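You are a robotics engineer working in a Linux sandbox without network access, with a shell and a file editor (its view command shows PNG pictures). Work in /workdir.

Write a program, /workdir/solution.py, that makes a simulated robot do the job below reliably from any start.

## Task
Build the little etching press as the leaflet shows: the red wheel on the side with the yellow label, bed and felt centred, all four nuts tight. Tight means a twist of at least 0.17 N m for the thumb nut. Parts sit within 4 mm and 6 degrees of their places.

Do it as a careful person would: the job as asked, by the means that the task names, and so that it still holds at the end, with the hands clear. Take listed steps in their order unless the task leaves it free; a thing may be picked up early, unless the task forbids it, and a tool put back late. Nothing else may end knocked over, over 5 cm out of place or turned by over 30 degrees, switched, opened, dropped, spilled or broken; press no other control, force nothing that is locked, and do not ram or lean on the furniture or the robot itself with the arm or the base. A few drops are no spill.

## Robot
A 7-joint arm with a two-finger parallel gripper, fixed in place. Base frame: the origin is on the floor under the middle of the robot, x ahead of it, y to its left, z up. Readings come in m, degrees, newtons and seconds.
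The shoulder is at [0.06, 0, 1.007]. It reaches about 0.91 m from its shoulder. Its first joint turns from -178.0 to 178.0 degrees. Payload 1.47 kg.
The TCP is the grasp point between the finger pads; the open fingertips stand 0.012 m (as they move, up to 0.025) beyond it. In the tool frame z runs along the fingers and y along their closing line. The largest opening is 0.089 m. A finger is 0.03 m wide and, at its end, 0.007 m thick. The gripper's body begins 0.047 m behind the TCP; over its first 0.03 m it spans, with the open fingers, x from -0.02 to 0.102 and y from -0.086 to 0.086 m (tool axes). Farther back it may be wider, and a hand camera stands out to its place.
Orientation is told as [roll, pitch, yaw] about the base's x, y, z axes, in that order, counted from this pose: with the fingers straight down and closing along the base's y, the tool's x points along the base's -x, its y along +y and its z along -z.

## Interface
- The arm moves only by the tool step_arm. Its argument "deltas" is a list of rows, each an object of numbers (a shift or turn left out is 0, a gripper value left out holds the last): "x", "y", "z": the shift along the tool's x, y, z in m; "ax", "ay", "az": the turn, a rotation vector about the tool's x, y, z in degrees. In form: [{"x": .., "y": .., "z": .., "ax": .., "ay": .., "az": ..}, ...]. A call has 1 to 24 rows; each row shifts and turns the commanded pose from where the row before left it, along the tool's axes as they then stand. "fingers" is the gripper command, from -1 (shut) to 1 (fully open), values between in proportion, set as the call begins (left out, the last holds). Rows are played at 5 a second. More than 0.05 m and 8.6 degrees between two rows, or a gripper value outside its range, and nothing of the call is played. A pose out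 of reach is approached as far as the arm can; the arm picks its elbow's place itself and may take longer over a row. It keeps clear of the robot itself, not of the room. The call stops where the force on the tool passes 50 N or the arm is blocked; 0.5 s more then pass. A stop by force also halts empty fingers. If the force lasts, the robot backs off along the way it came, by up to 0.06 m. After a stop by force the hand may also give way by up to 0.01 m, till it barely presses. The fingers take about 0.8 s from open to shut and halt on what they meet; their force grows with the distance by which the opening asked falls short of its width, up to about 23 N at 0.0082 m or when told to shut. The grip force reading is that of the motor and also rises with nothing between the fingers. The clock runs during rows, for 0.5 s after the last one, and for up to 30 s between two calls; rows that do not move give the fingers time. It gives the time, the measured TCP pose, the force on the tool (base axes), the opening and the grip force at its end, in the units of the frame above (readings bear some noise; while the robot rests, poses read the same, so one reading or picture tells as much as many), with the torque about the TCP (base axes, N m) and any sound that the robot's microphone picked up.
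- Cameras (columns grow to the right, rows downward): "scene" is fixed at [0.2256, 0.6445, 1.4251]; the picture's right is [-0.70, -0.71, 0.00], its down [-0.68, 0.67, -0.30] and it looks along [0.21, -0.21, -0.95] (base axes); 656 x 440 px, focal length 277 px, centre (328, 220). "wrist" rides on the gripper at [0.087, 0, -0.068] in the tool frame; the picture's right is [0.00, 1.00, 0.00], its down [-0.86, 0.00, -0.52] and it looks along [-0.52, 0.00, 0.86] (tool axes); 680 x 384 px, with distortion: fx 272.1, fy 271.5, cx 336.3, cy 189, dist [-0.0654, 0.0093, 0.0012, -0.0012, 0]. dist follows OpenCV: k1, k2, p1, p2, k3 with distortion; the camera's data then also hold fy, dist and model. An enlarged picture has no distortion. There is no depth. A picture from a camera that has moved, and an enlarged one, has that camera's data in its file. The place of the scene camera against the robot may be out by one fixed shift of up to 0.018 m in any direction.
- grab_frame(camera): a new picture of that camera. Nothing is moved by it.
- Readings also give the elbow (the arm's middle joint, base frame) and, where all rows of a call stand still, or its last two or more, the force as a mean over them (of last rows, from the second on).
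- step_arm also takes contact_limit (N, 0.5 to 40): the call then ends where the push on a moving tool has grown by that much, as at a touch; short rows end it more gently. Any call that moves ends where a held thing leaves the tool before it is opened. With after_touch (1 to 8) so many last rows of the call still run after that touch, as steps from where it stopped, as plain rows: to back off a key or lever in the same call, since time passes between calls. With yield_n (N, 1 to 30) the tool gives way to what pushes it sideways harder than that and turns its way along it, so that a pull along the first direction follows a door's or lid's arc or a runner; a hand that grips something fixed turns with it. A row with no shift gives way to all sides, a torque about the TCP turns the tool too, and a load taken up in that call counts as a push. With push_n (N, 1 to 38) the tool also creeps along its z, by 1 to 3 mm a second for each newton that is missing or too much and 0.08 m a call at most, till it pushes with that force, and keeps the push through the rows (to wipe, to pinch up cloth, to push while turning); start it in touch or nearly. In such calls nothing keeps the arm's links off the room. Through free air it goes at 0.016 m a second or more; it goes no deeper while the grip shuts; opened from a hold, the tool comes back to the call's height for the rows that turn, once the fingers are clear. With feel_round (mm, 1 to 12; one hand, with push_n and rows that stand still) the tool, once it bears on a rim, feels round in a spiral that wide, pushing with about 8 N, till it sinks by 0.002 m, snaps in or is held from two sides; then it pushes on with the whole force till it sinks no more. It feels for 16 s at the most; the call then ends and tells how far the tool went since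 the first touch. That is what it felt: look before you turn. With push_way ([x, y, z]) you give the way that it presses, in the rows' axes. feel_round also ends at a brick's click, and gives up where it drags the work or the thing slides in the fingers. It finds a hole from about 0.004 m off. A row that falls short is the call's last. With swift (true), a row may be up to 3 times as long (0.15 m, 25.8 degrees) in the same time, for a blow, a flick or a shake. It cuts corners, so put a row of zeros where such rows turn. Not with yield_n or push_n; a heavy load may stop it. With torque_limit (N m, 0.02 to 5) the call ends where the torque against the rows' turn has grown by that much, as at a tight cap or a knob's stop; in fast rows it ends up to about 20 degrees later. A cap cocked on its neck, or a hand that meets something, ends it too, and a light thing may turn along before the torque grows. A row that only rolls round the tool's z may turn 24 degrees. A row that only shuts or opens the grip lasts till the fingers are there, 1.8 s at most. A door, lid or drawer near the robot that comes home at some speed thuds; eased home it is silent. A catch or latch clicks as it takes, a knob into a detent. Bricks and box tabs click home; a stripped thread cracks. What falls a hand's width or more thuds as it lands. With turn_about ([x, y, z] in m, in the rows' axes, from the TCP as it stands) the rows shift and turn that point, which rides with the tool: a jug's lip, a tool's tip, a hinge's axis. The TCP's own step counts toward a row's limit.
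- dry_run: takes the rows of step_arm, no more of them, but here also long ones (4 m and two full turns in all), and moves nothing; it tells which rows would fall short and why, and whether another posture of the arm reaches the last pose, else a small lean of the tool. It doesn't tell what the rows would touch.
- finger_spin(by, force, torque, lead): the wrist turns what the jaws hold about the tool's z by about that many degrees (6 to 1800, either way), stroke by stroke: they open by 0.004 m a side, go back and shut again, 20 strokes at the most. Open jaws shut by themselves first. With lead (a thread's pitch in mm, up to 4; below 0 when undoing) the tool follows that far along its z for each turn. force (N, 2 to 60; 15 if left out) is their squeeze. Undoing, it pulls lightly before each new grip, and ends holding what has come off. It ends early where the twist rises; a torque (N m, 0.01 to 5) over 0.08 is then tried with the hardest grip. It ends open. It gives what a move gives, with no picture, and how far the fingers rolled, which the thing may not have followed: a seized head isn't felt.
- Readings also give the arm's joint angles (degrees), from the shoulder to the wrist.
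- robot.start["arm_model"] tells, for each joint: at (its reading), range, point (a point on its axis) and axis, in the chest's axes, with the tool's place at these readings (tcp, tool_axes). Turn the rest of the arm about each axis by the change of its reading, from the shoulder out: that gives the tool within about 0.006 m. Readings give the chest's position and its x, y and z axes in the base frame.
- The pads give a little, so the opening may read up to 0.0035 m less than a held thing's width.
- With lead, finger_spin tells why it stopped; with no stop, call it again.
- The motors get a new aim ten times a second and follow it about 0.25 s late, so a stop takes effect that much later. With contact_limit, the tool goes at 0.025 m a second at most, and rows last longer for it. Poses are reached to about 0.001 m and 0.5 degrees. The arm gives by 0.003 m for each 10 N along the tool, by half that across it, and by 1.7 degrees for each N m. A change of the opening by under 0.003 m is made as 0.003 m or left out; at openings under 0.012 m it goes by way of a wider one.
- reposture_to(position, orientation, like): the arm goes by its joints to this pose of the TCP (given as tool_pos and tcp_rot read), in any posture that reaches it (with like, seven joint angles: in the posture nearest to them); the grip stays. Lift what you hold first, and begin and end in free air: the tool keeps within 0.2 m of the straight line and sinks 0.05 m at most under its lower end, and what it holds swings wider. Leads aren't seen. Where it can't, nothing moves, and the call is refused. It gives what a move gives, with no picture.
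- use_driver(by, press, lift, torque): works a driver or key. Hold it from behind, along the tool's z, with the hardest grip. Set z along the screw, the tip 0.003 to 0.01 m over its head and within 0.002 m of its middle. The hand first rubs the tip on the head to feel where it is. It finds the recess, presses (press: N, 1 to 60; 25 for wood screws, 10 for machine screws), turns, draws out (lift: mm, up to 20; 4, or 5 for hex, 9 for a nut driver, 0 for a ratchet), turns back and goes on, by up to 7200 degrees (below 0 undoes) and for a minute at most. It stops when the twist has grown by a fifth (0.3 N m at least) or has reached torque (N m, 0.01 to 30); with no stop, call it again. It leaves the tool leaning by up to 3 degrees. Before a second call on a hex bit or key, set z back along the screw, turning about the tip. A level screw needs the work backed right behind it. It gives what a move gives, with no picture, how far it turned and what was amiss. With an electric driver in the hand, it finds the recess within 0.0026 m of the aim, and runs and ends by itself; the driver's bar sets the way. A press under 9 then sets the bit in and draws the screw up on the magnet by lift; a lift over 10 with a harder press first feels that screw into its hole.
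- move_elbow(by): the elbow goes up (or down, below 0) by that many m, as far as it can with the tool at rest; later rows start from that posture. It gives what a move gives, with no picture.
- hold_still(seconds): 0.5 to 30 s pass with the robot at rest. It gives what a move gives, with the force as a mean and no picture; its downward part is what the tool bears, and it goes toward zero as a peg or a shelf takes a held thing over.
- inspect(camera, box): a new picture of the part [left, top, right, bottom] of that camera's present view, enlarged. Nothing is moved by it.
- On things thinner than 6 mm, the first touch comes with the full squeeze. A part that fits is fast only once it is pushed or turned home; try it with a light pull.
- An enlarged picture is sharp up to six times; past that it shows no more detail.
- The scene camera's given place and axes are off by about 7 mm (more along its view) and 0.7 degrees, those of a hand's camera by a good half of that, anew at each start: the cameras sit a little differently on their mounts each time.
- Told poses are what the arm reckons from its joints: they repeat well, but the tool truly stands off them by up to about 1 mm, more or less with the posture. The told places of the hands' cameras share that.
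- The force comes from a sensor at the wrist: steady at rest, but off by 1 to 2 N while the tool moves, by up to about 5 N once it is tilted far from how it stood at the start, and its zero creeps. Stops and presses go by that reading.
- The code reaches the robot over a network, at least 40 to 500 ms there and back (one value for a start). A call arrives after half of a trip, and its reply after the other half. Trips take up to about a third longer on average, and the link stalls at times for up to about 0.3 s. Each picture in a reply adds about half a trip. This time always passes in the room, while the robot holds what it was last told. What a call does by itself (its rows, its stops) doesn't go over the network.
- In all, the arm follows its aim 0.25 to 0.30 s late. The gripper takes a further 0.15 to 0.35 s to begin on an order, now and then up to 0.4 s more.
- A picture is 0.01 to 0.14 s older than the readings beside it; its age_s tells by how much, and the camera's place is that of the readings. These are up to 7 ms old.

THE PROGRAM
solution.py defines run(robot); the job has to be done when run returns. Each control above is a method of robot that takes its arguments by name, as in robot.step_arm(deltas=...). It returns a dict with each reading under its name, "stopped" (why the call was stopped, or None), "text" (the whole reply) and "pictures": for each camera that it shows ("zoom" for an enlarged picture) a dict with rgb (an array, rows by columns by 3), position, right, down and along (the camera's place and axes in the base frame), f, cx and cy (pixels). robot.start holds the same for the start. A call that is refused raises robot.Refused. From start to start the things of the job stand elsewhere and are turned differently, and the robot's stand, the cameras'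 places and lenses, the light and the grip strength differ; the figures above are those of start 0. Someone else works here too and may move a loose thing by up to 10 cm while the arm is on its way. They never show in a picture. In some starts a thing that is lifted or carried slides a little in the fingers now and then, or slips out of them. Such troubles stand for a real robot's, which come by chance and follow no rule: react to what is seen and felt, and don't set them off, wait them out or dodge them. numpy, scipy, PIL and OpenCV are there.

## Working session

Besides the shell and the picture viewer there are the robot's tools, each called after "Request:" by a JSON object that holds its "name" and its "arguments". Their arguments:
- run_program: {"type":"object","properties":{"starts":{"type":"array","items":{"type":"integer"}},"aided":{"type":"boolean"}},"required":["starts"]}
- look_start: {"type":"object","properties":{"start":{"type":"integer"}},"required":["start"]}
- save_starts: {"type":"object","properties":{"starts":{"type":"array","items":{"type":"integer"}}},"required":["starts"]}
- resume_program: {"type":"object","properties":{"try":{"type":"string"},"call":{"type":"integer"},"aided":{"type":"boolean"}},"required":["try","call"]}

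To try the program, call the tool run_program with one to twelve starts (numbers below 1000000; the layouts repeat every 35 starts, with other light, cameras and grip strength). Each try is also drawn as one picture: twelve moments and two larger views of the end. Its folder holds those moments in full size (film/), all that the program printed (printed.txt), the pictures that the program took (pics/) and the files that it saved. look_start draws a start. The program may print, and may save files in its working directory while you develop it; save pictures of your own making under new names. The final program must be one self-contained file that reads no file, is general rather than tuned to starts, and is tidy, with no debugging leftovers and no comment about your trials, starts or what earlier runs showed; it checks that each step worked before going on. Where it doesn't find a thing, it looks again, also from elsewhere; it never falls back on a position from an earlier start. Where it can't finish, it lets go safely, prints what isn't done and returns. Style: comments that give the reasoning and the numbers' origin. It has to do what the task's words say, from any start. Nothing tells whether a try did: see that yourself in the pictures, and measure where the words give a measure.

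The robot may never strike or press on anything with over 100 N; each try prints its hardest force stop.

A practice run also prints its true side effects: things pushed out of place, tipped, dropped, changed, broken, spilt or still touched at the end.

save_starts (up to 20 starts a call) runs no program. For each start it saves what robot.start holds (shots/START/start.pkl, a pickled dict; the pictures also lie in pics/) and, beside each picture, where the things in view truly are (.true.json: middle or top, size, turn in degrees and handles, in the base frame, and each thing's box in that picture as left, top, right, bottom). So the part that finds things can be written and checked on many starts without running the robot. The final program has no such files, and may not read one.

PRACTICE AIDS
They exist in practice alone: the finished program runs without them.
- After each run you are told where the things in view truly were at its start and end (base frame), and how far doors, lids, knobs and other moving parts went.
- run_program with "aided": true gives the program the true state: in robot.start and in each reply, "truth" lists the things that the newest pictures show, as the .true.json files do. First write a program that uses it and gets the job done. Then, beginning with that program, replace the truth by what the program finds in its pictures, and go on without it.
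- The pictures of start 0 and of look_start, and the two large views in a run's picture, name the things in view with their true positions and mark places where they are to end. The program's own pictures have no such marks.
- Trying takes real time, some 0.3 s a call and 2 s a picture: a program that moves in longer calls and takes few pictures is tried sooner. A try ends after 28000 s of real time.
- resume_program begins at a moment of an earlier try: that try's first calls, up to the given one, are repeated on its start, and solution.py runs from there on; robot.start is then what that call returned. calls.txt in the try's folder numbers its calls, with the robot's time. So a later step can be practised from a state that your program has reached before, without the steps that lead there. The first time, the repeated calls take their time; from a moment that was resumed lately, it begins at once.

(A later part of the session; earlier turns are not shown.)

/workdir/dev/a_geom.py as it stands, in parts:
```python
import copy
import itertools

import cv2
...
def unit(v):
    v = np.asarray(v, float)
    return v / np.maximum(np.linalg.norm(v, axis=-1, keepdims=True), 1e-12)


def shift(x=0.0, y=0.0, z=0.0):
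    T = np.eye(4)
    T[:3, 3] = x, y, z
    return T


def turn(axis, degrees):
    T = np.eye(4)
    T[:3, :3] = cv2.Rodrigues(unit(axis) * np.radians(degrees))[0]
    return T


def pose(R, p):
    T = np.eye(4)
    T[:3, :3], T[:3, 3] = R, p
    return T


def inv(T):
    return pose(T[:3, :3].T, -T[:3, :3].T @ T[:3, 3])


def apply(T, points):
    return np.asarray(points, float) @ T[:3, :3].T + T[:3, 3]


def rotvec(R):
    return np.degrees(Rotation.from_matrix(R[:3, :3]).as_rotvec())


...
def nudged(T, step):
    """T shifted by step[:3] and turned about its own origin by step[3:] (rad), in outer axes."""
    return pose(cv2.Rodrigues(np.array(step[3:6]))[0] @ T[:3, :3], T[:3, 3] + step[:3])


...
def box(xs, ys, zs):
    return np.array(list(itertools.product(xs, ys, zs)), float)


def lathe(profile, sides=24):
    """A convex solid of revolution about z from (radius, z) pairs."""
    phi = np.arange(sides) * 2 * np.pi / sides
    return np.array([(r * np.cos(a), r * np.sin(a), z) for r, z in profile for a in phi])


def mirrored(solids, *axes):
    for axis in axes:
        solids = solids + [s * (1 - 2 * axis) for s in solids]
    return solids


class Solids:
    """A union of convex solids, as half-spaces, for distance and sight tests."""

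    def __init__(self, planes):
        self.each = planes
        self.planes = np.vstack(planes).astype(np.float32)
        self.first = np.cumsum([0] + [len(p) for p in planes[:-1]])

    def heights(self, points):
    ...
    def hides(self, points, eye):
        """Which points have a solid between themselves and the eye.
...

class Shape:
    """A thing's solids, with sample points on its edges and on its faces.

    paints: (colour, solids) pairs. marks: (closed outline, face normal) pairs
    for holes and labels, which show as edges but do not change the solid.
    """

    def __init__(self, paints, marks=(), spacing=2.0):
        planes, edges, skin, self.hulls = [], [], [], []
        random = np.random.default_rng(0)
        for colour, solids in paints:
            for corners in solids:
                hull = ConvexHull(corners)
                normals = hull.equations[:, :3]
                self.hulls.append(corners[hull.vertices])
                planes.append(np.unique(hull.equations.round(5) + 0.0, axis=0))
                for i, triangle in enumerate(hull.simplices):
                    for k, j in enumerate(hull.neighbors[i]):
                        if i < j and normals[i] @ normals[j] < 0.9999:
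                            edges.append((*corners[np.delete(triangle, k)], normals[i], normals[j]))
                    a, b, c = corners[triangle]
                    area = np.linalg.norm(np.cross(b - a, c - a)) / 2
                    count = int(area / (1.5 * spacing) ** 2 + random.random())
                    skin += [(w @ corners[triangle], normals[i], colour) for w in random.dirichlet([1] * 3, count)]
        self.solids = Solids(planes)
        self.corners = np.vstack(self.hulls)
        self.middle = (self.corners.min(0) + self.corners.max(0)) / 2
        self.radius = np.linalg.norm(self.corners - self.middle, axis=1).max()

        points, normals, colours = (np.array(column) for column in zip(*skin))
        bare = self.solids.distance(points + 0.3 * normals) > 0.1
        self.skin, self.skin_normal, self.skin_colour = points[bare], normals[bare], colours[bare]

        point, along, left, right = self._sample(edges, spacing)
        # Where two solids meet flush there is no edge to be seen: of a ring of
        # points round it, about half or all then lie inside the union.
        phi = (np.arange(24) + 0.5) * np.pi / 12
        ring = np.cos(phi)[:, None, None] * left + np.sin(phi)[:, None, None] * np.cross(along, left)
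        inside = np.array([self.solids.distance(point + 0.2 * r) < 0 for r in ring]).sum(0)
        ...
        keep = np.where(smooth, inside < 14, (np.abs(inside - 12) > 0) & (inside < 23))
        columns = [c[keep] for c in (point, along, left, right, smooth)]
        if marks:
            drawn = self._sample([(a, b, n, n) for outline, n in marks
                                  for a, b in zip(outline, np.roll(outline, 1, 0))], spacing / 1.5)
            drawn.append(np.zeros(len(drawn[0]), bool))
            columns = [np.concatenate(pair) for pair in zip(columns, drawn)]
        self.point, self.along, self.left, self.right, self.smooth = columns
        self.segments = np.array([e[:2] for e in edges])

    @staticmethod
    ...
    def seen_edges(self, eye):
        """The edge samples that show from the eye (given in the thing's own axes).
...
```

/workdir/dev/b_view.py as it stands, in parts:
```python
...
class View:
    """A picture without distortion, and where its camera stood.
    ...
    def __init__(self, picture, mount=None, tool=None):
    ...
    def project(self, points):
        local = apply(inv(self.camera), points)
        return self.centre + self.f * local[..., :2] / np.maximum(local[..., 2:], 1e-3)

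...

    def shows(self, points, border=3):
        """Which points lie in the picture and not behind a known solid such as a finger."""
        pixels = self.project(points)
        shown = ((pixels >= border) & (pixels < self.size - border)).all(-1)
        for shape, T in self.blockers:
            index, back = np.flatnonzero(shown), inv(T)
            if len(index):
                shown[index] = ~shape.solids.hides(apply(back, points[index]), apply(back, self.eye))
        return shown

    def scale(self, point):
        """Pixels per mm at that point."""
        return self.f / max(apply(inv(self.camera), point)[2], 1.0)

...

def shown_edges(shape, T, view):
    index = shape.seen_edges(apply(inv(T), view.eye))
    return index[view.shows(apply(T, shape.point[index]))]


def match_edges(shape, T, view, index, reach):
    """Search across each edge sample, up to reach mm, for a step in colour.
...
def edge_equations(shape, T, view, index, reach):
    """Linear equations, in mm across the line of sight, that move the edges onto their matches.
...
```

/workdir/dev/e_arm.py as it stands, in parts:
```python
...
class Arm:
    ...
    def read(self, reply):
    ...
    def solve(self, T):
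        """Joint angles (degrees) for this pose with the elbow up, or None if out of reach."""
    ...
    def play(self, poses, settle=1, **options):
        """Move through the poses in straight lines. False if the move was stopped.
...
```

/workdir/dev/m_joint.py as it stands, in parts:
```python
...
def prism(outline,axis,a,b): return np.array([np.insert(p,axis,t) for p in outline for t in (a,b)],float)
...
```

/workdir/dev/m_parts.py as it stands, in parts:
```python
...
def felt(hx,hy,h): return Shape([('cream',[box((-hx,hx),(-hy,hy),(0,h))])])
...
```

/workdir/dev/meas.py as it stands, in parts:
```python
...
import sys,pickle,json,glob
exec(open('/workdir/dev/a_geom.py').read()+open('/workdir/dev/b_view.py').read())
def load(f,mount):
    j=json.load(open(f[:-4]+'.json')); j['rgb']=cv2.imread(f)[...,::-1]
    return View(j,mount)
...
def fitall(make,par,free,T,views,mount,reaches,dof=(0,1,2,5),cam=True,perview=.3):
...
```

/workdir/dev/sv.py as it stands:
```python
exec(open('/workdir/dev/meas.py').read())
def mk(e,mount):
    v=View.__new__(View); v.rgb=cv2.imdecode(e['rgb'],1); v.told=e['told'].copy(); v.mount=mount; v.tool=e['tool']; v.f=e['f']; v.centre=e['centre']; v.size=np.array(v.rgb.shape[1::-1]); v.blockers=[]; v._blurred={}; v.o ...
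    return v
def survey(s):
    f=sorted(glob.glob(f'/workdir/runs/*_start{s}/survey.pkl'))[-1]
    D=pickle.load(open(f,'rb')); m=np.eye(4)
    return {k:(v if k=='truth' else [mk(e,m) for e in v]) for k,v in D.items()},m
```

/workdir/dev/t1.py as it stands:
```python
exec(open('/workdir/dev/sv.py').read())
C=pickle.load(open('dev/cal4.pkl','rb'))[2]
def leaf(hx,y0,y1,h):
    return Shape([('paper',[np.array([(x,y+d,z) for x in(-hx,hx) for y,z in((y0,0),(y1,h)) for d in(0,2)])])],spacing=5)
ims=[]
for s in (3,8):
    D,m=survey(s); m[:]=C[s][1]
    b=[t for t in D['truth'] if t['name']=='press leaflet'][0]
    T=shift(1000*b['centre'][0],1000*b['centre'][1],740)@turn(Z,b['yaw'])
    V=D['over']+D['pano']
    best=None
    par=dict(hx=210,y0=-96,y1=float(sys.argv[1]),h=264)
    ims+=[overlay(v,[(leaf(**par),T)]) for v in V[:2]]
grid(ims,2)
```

View /workdir/m.png

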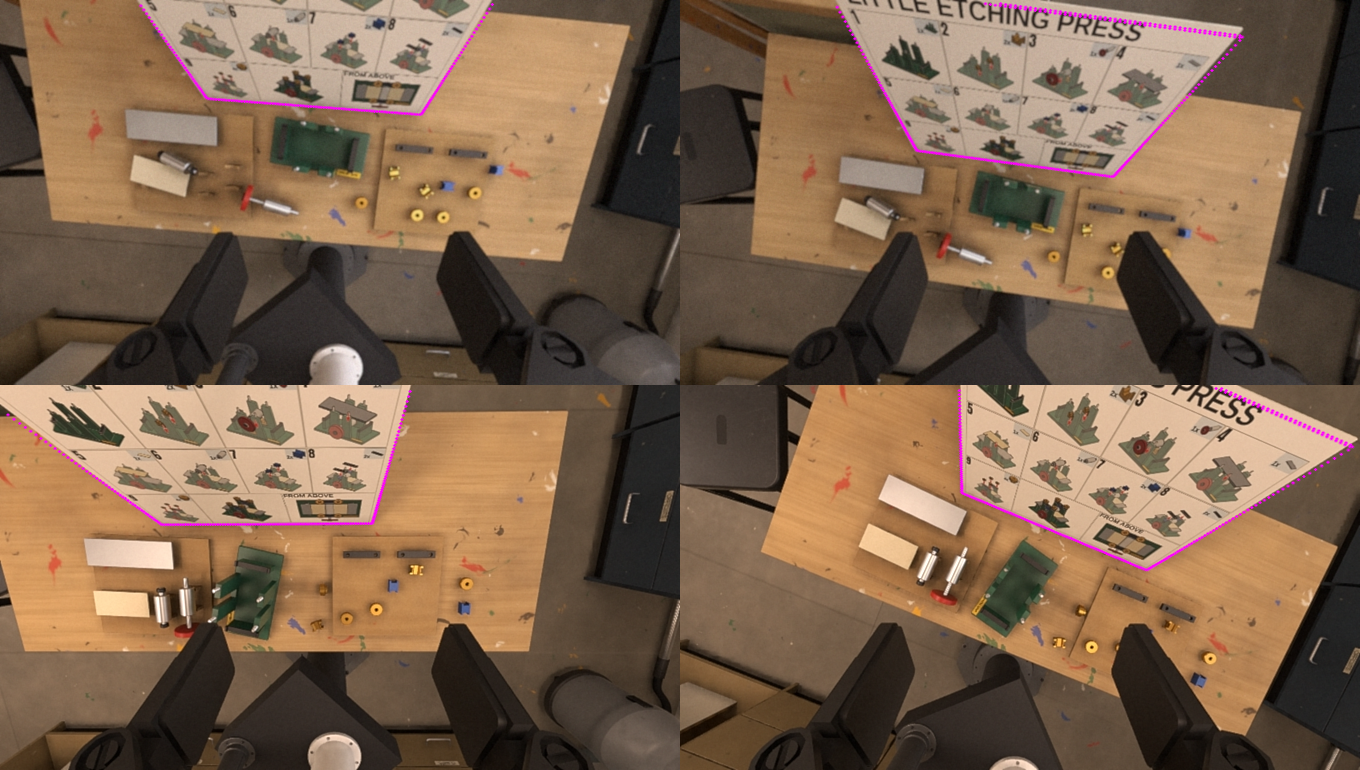

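```bash
cd /workdir; cat >> dev/t1.py <<'E'
for s in (3,8):
    D,m=survey(s); m[:]=C[s][1]
    b=[t for t in D['truth'] if t['name']=='press leaflet'][0]
    T=shift(1000*b['centre'][0],1000*b['centre'][1],740)@turn(Z,b['yaw'])
    V=D['over']+D['pano']
    fitall(leaf,par,['hx','y1','h'],T,V,m,[6,6,4,3,2,2,2,2,2,2,2,2],dof=(0,1,5),cam=False)
E
python3 dev/t1.py 53
python3 - <<'E'
s=open('/workdir/dev/a_geom.py').read()
s=s.replace('''def mirrored(solids''','''def prism(outline, axis, a, b):
    """A flat outline drawn out from a to b along the axis with that number."""
    return np.array([np.insert(np.array(p, float), axis, t) for p in outline for t in (a, b)])


def mirrored(solids''')
open('/workdir/dev/a_geom.py','w').write(s)
E
cat > dev/c_shapes.py <<'E'


# ---------------------------------------------------------------------------
# The kit. All sizes were measured by fitting these shapes to close pictures.
# Standing parts have their origin in the middle of their underside.
# ---------------------------------------------------------------------------
CHEEK_Y, STUD_X = 37.0, 27.0  # middle of a cheek, and of a stud
SLOT_Z, REST_Z, POST_Z, STUD_Z = 21.5, 46.5, 93.0, 109.0  # slot floor, bed rests, cheek tops, stud tips
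BOARD_Z = 8.0


def frame_shape():
    """The bed runs along x, and the yellow label lies on the side of -y."""
    post = prism([(8.45, 9.6), (36, 9.6), (36, POST_Z), (10.3, POST_Z), (8.45, 89.7)], 1, 32.05, 41.95)
    sill = box((-8.45, 8.45), (32.05, 41.95), (9.6, SLOT_Z))
    rest = box((61.2, 70.8), (-32.8, 32.8), (9.6, REST_Z - 5))
    pad = box((61.2, 70.8), (-32.8, 32.8), (REST_Z - 5, REST_Z))
    lip = prism([(27.5, REST_Z), (32.8, REST_Z), (32.8, 50.9), (29.8, 50.9)], 0, 61.2, 70.8)
    stud = lathe([(3, POST_Z), (3, STUD_Z - 2), (2, STUD_Z)], 18) + (STUD_X, CHEEK_Y, 0)
    base = box((-94.4, 94.4), (-45.4, 45.4), (3.2, 9.6))
    label = box((42.9, 91.2), (-45.1, -34), (9.5, 9.95))
    return Shape([("green", [base] + mirrored([post], X, Y) + mirrored([sill], Y) + mirrored([rest], X)),
                  ("black", mirrored([pad], X) + mirrored([lip], X, Y)),
                  ("steel", mirrored([stud], X, Y)), ("yellow", [label])], spacing=3)


def slider_shape(colour, notched):
    """A body that fits the slot, between two flanges that are chamfered underneath."""
    top = 8 if notched else 16
    flange = prism([(6.6, 0), (8.5, 0), (8.5, top), (5.5, top), (5.5, 1.9)], 0, -12, 12)
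    solids = mirrored([flange], Y) + [box((-8, 8), (-5.5, 5.5), (0, top))]
    if notched:
        ear = prism([(4.3, 8), (12, 8), (12, 16), (7.2, 16), (4.3, 12.4)], 1, 5.5, 8.5)
        wall = prism([(4.3, 8), (8, 8), (8, 16), (7.2, 16), (4.3, 12.4)], 1, -5.5, 5.5)
        solids += mirrored([ear], X, Y) + mirrored([wall], X)
    return Shape([(colour, solids)], spacing=1)


def drum(radius, a, b, chamfer=1.2, sides=24):
    """A cylinder along y from a to b."""
    profile = [(radius - chamfer, a), (radius, a + chamfer), (radius, b - chamfer), (radius - chamfer, b)]
    return lathe(profile, sides)[:, [0, 2, 1]]


def hole(radius, x, z):
    return lathe([(radius, z)]) + (x, 0, 0), Z if z else -Z


def slab_shape(colour, length, width, height, marks=(), spacing=3):
    return Shape([(colour, [box((-length / 2, length / 2), (-width / 2, width / 2), (0, height))])], marks, spacing)


def roller_board_shape():
    """The board with two V cradles for each roller and two risers each for bed and felt."""
    solids = [box((-120, 120), (-105, 105), (0, BOARD_Z))]
    for x, middle, top in ((32, -35, 24), (88, -15, 32)):
        half = prism([(0, BOARD_Z), (14, BOARD_Z), (14, top), (12, top), (0, top - 9)], 1, 17, 23)
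        solids += [s + (x, middle, 0) for s in mirrored([half], X, Y)]
    for x, y, reach in ((-60, -35, 35), (-30, 69.5, 55)):
        solids += [s + (x, y, 0) for s in mirrored([box((reach - 4, reach + 4), (-20, 20), (BOARD_Z, 17))], X)]
    return Shape([("board", solids)], spacing=3)


def fittings_board_shape():
    """The board with two risers for each yoke bar."""
    risers = [box((x - 3, x + 3), (65, 75), (BOARD_Z, 17)) for x in (39, 67)]
    return Shape([("board", [box((-110, 110), (-105, 105), (0, BOARD_Z))] + mirrored(risers, X))], spacing=3)


def rounded(half, low, high, radius):
    """The outline of a plate with round corners."""
    return [(side * (half - radius + radius * np.cos(a)), z)
            for side in (-1, 1) for a in np.radians([0, 30, 60, 90])
            for z in (high - radius + radius * np.sin(a), low + radius - radius * np.sin(a))]


FRAME = frame_shape()
BEARING = slider_shape("brass", True)
BLOCK = slider_shape("blue", False)
BARREL = drum(13, -27.2, 27.2, sides=36)
DRIVE = Shape([("steel", [BARREL, drum(3.7, -56.2, 46.7, 0.5)]), ("red", [drum(27, -66.2, -56.2, sides=48)]),
               ("black", [drum(7.4, -69.2, -66.2, 0.5)])], spacing=1.5)
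ROLLER = Shape([("steel", [BARREL, drum(3.7, -42, 42, 0.5)]),
                ("black", mirrored([drum(7.8, 33.1, 41.1)], Y))], spacing=1.5)
BED = slab_shape("steel", 170, 54, 6)
FELT = slab_shape("cream", 110, 52, 2.8, spacing=2.5)
YOKE = slab_shape("black", 72, 14, 7.8, [hole(3.7, x, z) for x in (-27.2, 27.2) for z in (0, 7.8)], 1.5)
NUT = Shape([("brass", [lathe([(12.5, 6), (12.5, 14), (11.55, 15)], 36), lathe([(8.1, 0), (8.1, 6)])])],
            [hole(4.35, 0, 15), hole(4.35, 0, 0)], 1)
ROLLER_BOARD, FITTINGS_BOARD = roller_board_shape(), fittings_board_shape()
# The leaflet's panel leans back from its foot, which is taken as the origin.
LEAFLET = Shape([("paper", [prism([(0, 0), (3, 0), (152, 264), (149, 264)], 0, -210, 210)])], spacing=6)
# One finger, with the origin in the middle of its tip and y pointing outward.
FINGER = Shape([("black", [prism(rounded(14.6, -35, -1.5, 2.6), 1, 0.05, 2.15),
                           prism(rounded(15.8, -36, 0, 3.85), 1, 2.15, 7.1)])], spacing=1)
E
```

```text
rms 0.331 T [480.39 560.98 740.  ] [ -0.     0.   -44.09] mount [-3.85  3.37  3.96] [-0.24 -0.13  0.22]
{'hx': 212.06, 'y0': -96.0, 'y1': 55.83, 'h': 264.14}
rms 0.252 T [418.43 546.44 740.  ] [ -0.     0.   -45.01] mount [1.11 1.84 8.81] [-0.06 -0.43 -0.06]
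{'hx': 212.18, 'y0': -96.0, 'y1': 55.53, 'h': 263.26}
```

```bash
cd /workdir; python3 - <<'E'
s=open('dev/c_shapes.py').read()
s=s.replace("prism([(0, 0), (3, 0), (152, 264), (149, 264)], 0, -210, 210)","prism([(0, 0), (3, 0), (155, 264), (152, 264)], 0, -212, 212)")
s+='''

def fingertip(opening):
    """How far the fingertips stand beyond the TCP. Each finger swings on a 55 mm link."""
    return np.sqrt(55 ** 2 - (opening / 2 - 8.9) ** 2) - 29.6


def finger_poses(opening):
    return [turn(Z, side) @ shift(0, opening / 2, fingertip(opening)) for side in (0, 180)]


@functools.lru_cache(None)
def hand(opening):
    """The hand's outer form in tool axes: fingers, links, body, wrist and camera."""
    y, z = opening / 2, fingertip(opening)
    plate = box((-15.8, 15.8), (y, y + 7.1), (z - 36, z))
    back = prism([(y + 5, z - 8), (y + 7.1, z - 8), (y + 14.2, z - 12), (y + 20, z - 44), (y + 5, z - 44)], 0, -8, 8)
    link = prism([(y + 3, z - 36), (y + 20, z - 36), (y + 42, z - 46), (y + 42, z - 66), (50, -77), (0, -47)],
                 0, -18, 18)
    palm = box((-20, 20), (-52, 52), (-77, -47))
    body = np.vstack([box((-20, 20), (-52, 52), (-77,)), box((-42, 42), (-55, 55), (-110, -160))])
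    wrist = lathe([(50, -160), (65, -200), (65, -310)], 12)
    camera = box((68, 103), (-22, 22), (-90, -50))
    strut = np.vstack([box((68, 103), (-12, 12), (-90, -70)), box((20,), (-12, 12), (-150, -90))])
    return Solids(mirrored([plate, back, link], Y) + [palm, body, wrist, camera, strut])
'''
open('dev/c_shapes.py','w').write(s)

s=open('dev/a_geom.py').read()
s=s.replace("import copy\n","import copy\nimport functools\n")
s=s.replace('''    def __init__(self, planes):
        self.each = planes
        self.planes = np.vstack(planes).astype(np.float32)
        self.first = np.cumsum([0] + [len(p) for p in planes[:-1]])
''','''    def __init__(self, solids):
        planes = [np.unique(ConvexHull(corners).equations.round(5) + 0.0, axis=0) for corners in solids]
        self.planes = np.vstack(planes).astype(np.float32)
        self.first = np.cumsum([0] + [len(p) for p in planes[:-1]])
        self.corners = np.vstack(solids)
        self.middle = (self.corners.min(0) + self.corners.max(0)) / 2
        self.radius = np.linalg.norm(self.corners - self.middle, axis=1).max()
''')
s=s.replace("class Shape:","class Shape(Solids):")
s=s.replace('''        planes, edges, skin, self.hulls = [], [], [], []
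''','''        super().__init__([corners for _, solids in paints for corners in solids])
        edges, skin = [], []
''')
s=s.replace('''                self.hulls.append(corners[hull.vertices])
                planes.append(np.unique(hull.equations.round(5) + 0.0, axis=0))
''','')
s=s.replace('''        self.solids = Solids(planes)
        self.corners = np.vstack(self.hulls)
        self.middle = (self.corners.min(0) + self.corners.max(0)) / 2
        self.radius = np.linalg.norm(self.corners - self.middle, axis=1).max()

''','')
s=s.replace("self.solids.","self.").replace("        self.segments = np.array([e[:2] for e in edges])\n","")
open('dev/a_geom.py','w').write(s)

s=open('dev/b_view.py').read()
a=s.index("    def shows("); b=s.index("    def scale(")
s=s[:a]+'''    def shows(self, points, others=()):
        """Which points lie in the picture and not behind the hand or one of the other things."""
        pixels = self.project(points)
        shown = ((pixels >= 3) & (pixels < self.size - 3)).all(-1)
        for solids, T in [*self.blockers, *others]:
            index, back = np.flatnonzero(shown), inv(T)
            local, eye = apply(back, points[index]), apply(back, self.eye)
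            near = np.linalg.norm(np.cross(unit(local - eye), solids.middle - eye), axis=1) < solids.radius
            if near.any():
                shown[index[near]] = ~solids.hides(local[near], eye)
        return shown

'''+s[b:]
s=s.replace('''def shown_edges(shape, T, view):
    index = shape.seen_edges(apply(inv(T), view.eye))
    return index[view.shows(apply(T, shape.point[index]))]''','''def shown_edges(shape, T, view, others=()):
    index = shape.seen_edges(apply(inv(T), view.eye))
    return index[view.shows(apply(T, shape.point[index]), others)]''')
s+='''

def motion_columns(points, across, centre):
    """How a shift, and a turn (rad) about centre, move each point in its direction."""
    return np.c_[across, np.cross(points - centre, across)]


def stiffness(play, axes=np.eye(3)):
    """The weight matrix for a pose that is known to so many mm and degrees about these axes."""
    both = np.kron(np.eye(2), axes[:3, :3])
    return both @ np.diag(np.r_[play[:3], np.radians(play[3:])] ** -2.0) @ both.T


FREE, UPRIGHT = stiffness([20, 20, 20, 60, 60, 60]), stiffness([20, 20, 20, 0.01, 0.01, 60])


def fit(shape, T, views, reaches, others=(), prior=FREE):
    """Move the shape, one step for each reach, till its edges lie on those in the views."""
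    first = T
    for reach in reaches:
        H = prior.copy()
        g = prior @ np.r_[first[:3, 3] - T[:3, 3], np.radians(rotvec(first @ inv(T)))]
        for view in views:
            index = shown_edges(shape, T, view, others)
            if len(index) > 5:
                points, across, miss, weight = edge_equations(shape, T, view, index, reach)
                J = motion_columns(points, across, T[:3, 3])
                H += J.T @ (J * weight[:, None])
                g += J.T @ (weight * miss)
        # The damping keeps a step small along what the views hardly tell.
        T = nudged(T, np.linalg.solve(H + stiffness([3, 3, 3, 10, 10, 10]), g))
    return T


def agreement(shape, T, views, others=(), slack=0.5):
    """The share of the shape's visible edges that the views show within slack mm."""
    hits = count = 0
    for view in views:
        index = shown_edges(shape, T, view, others)
        if len(index) > 5:
            _, _, found, weight = match_edges(shape, T, view, index, 2 * slack)
            pixels = max(slack * view.scale(T[:3, 3]), 0.8)
            hits += (weight * np.exp(-0.5 * (found / pixels) ** 2)).sum()
            count += len(index)
    return hits / (count + 10)
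'''
open('dev/b_view.py','w').write(s)
E
cat > dev/d_calib.py <<'E'


def calibrate(mount, frame, frame_views, finger_view, reaches):
    """Find the wrist camera's true place on the hand, and return the frame's pose.

    The fingers, whose place is known, fix the camera's position; the frame, seen
    from several sides, fixes its axes. mount is changed in place. Each view may
    also be off by a shift of its own, as the arm's true pose is.
    """
    fingers = [finger_view.tool @ T for T in finger_poses(finger_view.opening)]
    sights = [(FINGER, T, finger_view) for T in fingers]
    size = 12 + 3 * len(frame_views)
    for reach in reaches:
        H, g = np.zeros((size, size)), np.zeros(size)
        H[:6, :6] = stiffness([10, 10, 10, 1, 1, 1])
        H[6:12, 6:12] = UPRIGHT
        H[12:, 12:] = np.eye(size - 12) / 0.3 ** 2
        for k, (shape, T, view) in enumerate([(FRAME, frame, v) for v in frame_views] + sights):
            index = shown_edges(shape, T, view)
            if shape is FINGER:
                index = index[shape.point[index, 2] > -28]  # farther back the links join in
            if len(index) <= 5:
                continue
            points, across, miss, weight = edge_equations(shape, T, view, index, reach / (1 if shape is FRAME else 2))
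            J = np.zeros((len(index), size))
            J[:, :6] = -motion_columns(points, across, view.eye) @ np.kron(np.eye(2), view.camera[:3, :3])
            if shape is FRAME:
                J[:, 6:12] = motion_columns(points, across, frame[:3, 3])
                J[:, 12 + 3 * k:15 + 3 * k] = across
            else:
                weight = 5 * weight  # the fingers are three times nearer
            H += J.T @ (J * weight[:, None])
            g += J.T @ (weight * miss)
        step = np.linalg.solve(H, g)
        mount[:] = mount @ nudged(np.eye(4), step[:6])
        frame = nudged(frame, step[6:12])
    return frame
E
cat > dev/sv.py <<'E'
import os; os.environ["OPENBLAS_NUM_THREADS"]="1"
import sys,pickle,json,glob,time
for _f in sorted(glob.glob('/workdir/dev/[a-z]_*.py')):
    if not os.path.basename(_f).startswith('m_'): exec(compile('import numpy as np\n' and open(_f).read(),_f,'exec'))
def overlay(view,items,sc=1,others=()):
    im=np.ascontiguousarray(view.rgb[...,::-1]); im=cv2.resize(im,None,fx=sc,fy=sc,interpolation=cv2.INTER_CUBIC if sc>=1 else cv2.INTER_AREA)
    for sh,T in items:
        i=shown_edges(sh,T,view,others)
        for p in view.project(apply(T,sh.point[i])):
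            cv2.circle(im,tuple(int(round(16*v)) for v in (p+.5)*sc-.5),10,(255,0,255),-1,cv2.LINE_AA,4)
    return im
def grid(ims,cols,out='/workdir/m.png'):
    ims=list(ims); h=max(i.shape[0] for i in ims); w=max(i.shape[1] for i in ims)
    ims=[np.pad(i,((0,h-i.shape[0]),(0,w-i.shape[1]),(0,0))) for i in ims]
    while len(ims)%cols: ims.append(ims[0]*0)
    cv2.imwrite(out,np.vstack([np.hstack(ims[k:k+cols]) for k in range(0,len(ims),cols)]))
def mk(e,mount):
    v=View.__new__(View); v.rgb=cv2.imdecode(e['rgb'],1); v.told=e['told'].copy(); v.mount=mount; v.tool=e['tool']; v.f=e['f']; v.centre=e['centre']; v.size=np.array(v.rgb.shape[1::-1]); v._blurred={}; v.opening=e['opening']
    v.blockers=[(hand(round(v.opening)),v.tool)]
    return v
def survey(s):
    f=sorted(glob.glob(f'/workdir/runs/*_start{s}/survey.pkl'))[-1]
    D=pickle.load(open(f,'rb')); m=np.eye(4)
    return {k:(v if k=='truth' else [mk(e,m) for e in v]) for k,v in D.items()},m
E
cat > dev/t1.py <<'E'
exec(open('/workdir/dev/sv.py').read())
C=pickle.load(open('dev/cal4.pkl','rb'))[2]
for s in list(range(11))+[13]:
    D,m=survey(s); t=D['truth'][0]; t0=time.time()
    T=shift(1000*t['centre'][0],1000*t['centre'][1],740)@turn(Z,t['yaw'])
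    fv=D['fingers'][0]; fv.blockers=[]
    T=calibrate(m,T,D['cal'],fv,[10,10,8,8,6,6,4,4,3,3,2,2,1.5,1.5,1,1,1])
    print(s,T[:3,3].round(1),m[:3,3].round(1),rotvec(m).round(2),(C[s][1][:3,3].round(1),rotvec(C[s][1]).round(2)) if s in C else '',[round(agreement(FRAME,T,[v]),2) for v in D['cal']+D['pano']],round(time.time()-t0,1))
E
python3 dev/t1.py
```

```text
0 [364. 510. 740.] [ 1.3 -1.  -3.3] [ 0.26 -0.13 -0.4 ] (array([ 1. , -1.8, -3.1]), array([ 0.16, -0.21, -0.3 ])) [0.0, 0.0, 0.0, 0.0, 0.0, 0.0, 0.0] 0.3
1 [363. 502. 740.] [-2.2 -0.3 -1.5] [ 0.06  0.03 -0.1 ] (array([-3. , -0.1, -1.4]), array([-0.  ,  0.05, -0.08])) [0.0, 0.0, 0.0, 0.0, 0.0, 0.0, 0.0] 0.4
2 [261. 361. 740.] [ 0.2 10.8 -3.3] [ 6.18 -1.58 -4.49] (array([ 3.1, -1.1, 11.1]), array([0.21, 0.25, 0.24])) [0.0, 0.0, 0.0, 0.0, 0.0, 0.0, 0.0] 0.4
3 [371. 424. 740.] [-1.9 -7.4  5. ] [-4.77 -1.57 -3.23] (array([-3.8,  3.4,  4. ]), array([-0.24, -0.13,  0.22])) [0.0, 0.0, 0.0, 0.0, 0.0, 0.0, 0.0] 0.4
4 [330. 449. 740.] [ 6.3  5.8 -5. ] [ 3.86 -2.36  0.89] (array([-1.1, -1.6, -9.4]), array([ 0.31, -0.08,  0.19])) [0.0, 0.0, 0.0, 0.0, 0.0, 0.0, 0.0] 0.4
5 [318. 458. 740.] [10.8 19.3 -7.2] [11.62 -6.43  0.32] (array([-4.1, -1.8, -3.9]), array([ 0.13, -0.04, -0.06])) [0.0, 0.0, 0.0, 0.0, 0.0, 0.0, 0.0] 0.4
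6 [371. 429. 740.] [-1.8 -0.4  6.5] [-0.33  0.09  0.22]  [0.0, 0.0, 0.0, 0.0, 0.0, 0.0, 0.0] 0.4
7 [343. 460. 740.] [ 0.4 -1.3 -1.1] [ 0.22 -0.08  0.25] (array([ 1.2, -1.2, -0.9]), array([ 0.1 , -0.2 ,  0.16])) [0.0, 0.0, 0.0, 0.0, 0.0, 0.0, 0.0] 0.4
8 [226. 400. 740.] [0.7 1.7 8.7] [ 0.04 -0.34 -0.11] (array([1.1, 1.8, 8.8]), array([-0.06, -0.43, -0.06])) [0.0, 0.0, 0.0, 0.0, 0.0, 0.0, 0.0] 0.4
9 [329. 526. 740.] [ 2.2 15.  -8.1] [ 6.94 -1.21 -4.41] (array([ 4.2, -0.2,  3.9]), array([0.6 , 0.25, 0.21])) [0.0, 0.0, 0.0, 0.0, 0.0, 0.0, 0.0] 0.4
10 [508. 190. 740.] [-2.8 -5.6  1.8] [ 0.46  0.03 -0.26]  [0.0, 0.0, 0.0, 0.0, 0.0, 0.0, 0.0] 0.4
13 [307. 486. 740.] [ 0.5  0.1 -0.2] [0.26 0.02 0.06] (array([0.4, 0.5, 0.1]), array([0.13, 0.  , 0.06])) [0.0, 0.0, 0.0, 0.0, 0.0, 0.0, 0.0] 0.4
```

```bash
cd /workdir; python3 - <<'E'
s=open('dev/c_shapes.py').read()
s=s.replace('''def hand(opening):
    """The hand's outer form in tool axes: fingers, links, body, wrist and camera."""''','''def hand(opening, whole=True):
    """The hand's outer form in tool axes: all of it, or only the jaws that its camera sees."""''')
s=s.replace("return Solids(mirrored([plate, back, link], Y) + [palm, body, wrist, camera, strut])","return Solids(mirrored([plate, back, link], Y) + ([palm, body, wrist, camera, strut] if whole else []))")
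open('dev/c_shapes.py','w').write(s)
E
sed -i 's/hand(round(v.opening))/hand(round(v.opening),False)/' dev/sv.py; python3 dev/t1.py
```

```text
0 [364.9 510.  740.5] [ 1.6 -1.1 -3.2] [ 0.2  -0.24 -0.28] (array([ 1. , -1.8, -3.1]), array([ 0.16, -0.21, -0.3 ])) [np.float64(0.59), np.float64(0.58), np.float64(0.58), np.float64(0.54), np.float64(0.58), np.float64(0.5), np.float64(0.46)] 0.6
1 [364.3 501.2 740. ] [-1.9 -0.4 -1.4] [-0.02 -0.12  0.02] (array([-3. , -0.1, -1.4]), array([-0.  ,  0.05, -0.08])) [np.float64(0.54), np.float64(0.63), np.float64(0.62), np.float64(0.46), np.float64(0.35), np.float64(0.47), np.float64(0.45)] 0.5
2 [261.6 358.9 743.9] [-1.9 -3.5  6. ] [-0.49  1.17 -1.04] (array([ 3.1, -1.1, 11.1]), array([0.21, 0.25, 0.24])) [np.float64(0.32), np.float64(0.29), np.float64(0.54), np.float64(0.35), np.float64(0.12), np.float64(0.23), np.float64(0.2)] 0.5
3 [370.5 424.5 743.1] [-3.8 -1.5 -0.8] [-1.45  0.38 -2.55] (array([-3.8,  3.4,  4. ]), array([-0.24, -0.13,  0.22])) [np.float64(0.41), np.float64(0.35), np.float64(0.24), np.float64(0.28), np.float64(0.21), np.float64(0.17), np.float64(0.18)] 0.5
4 [330.4 449.5 736.4] [ 3.6 -0.1 -4. ] [ 0.91 -1.01  1.24] (array([-1.1, -1.6, -9.4]), array([ 0.31, -0.08,  0.19])) [np.float64(0.55), np.float64(0.32), np.float64(0.6), np.float64(0.36), np.float64(0.23), np.float64(0.22), np.float64(0.24)] 0.5
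5 [317.4 458.8 735.7] [ 2.1 -0.9  1.4] [ 0.67 -1.24  1.22] (array([-4.1, -1.8, -3.9]), array([ 0.13, -0.04, -0.06])) [np.float64(0.43), np.float64(0.33), np.float64(0.59), np.float64(0.35), np.float64(0.18), np.float64(0.18), np.float64(0.16)] 0.5
6 [370.6 429.8 739.5] [-1.9 -0.6  6.6] [-0.44  0.15  0.32]  [np.float64(0.29), np.float64(0.62), np.float64(0.62), np.float64(0.53), np.float64(0.57), np.float64(0.58), np.float64(0.51)] 0.5
7 [343.4 459.8 739.4] [ 0.7 -1.5 -1. ] [ 0.12 -0.19  0.25] (array([ 1.2, -1.2, -0.9]), array([ 0.1 , -0.2 ,  0.16])) [np.float64(0.53), np.float64(0.59), np.float64(0.56), np.float64(0.53), np.float64(0.23), np.float64(0.29), np.float64(0.52)] 0.5
8 [226.2 400.4 740.2] [0.8 1.4 8.8] [-0.15 -0.4  -0.1 ] (array([1.1, 1.8, 8.8]), array([-0.06, -0.43, -0.06])) [np.float64(0.6), np.float64(0.59), np.float64(0.64), np.float64(0.54), np.float64(0.25), np.float64(0.51), np.float64(0.62)] 0.5
9 [329.8 524.9 741. ] [4.6 0.2 3.5] [0.58 0.24 0.25] (array([ 4.2, -0.2,  3.9]), array([0.6 , 0.25, 0.21])) [np.float64(0.69), np.float64(0.67), np.float64(0.74), np.float64(0.6), np.float64(0.44), np.float64(0.34), np.float64(0.32)] 0.5
10 [508.1 189.3 740.5] [-2.8 -6.1  2. ] [ 0.19  0.05 -0.23]  [np.float64(0.61), np.float64(0.62), np.float64(0.64), np.float64(0.63), np.float64(0.62), np.float64(0.35), np.float64(0.38)] 0.5
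13 [307.4 485.9 739.7] [ 0.8 -0.2 -0.1] [ 0.07 -0.07  0.16] (array([0.4, 0.5, 0.1]), array([0.13, 0.  , 0.06])) [np.float64(0.59), np.float64(0.58), np.float64(0.62), np.float64(0.47), np.float64(0.33), np.float64(0.35), np.float64(0.5)] 0.5
```

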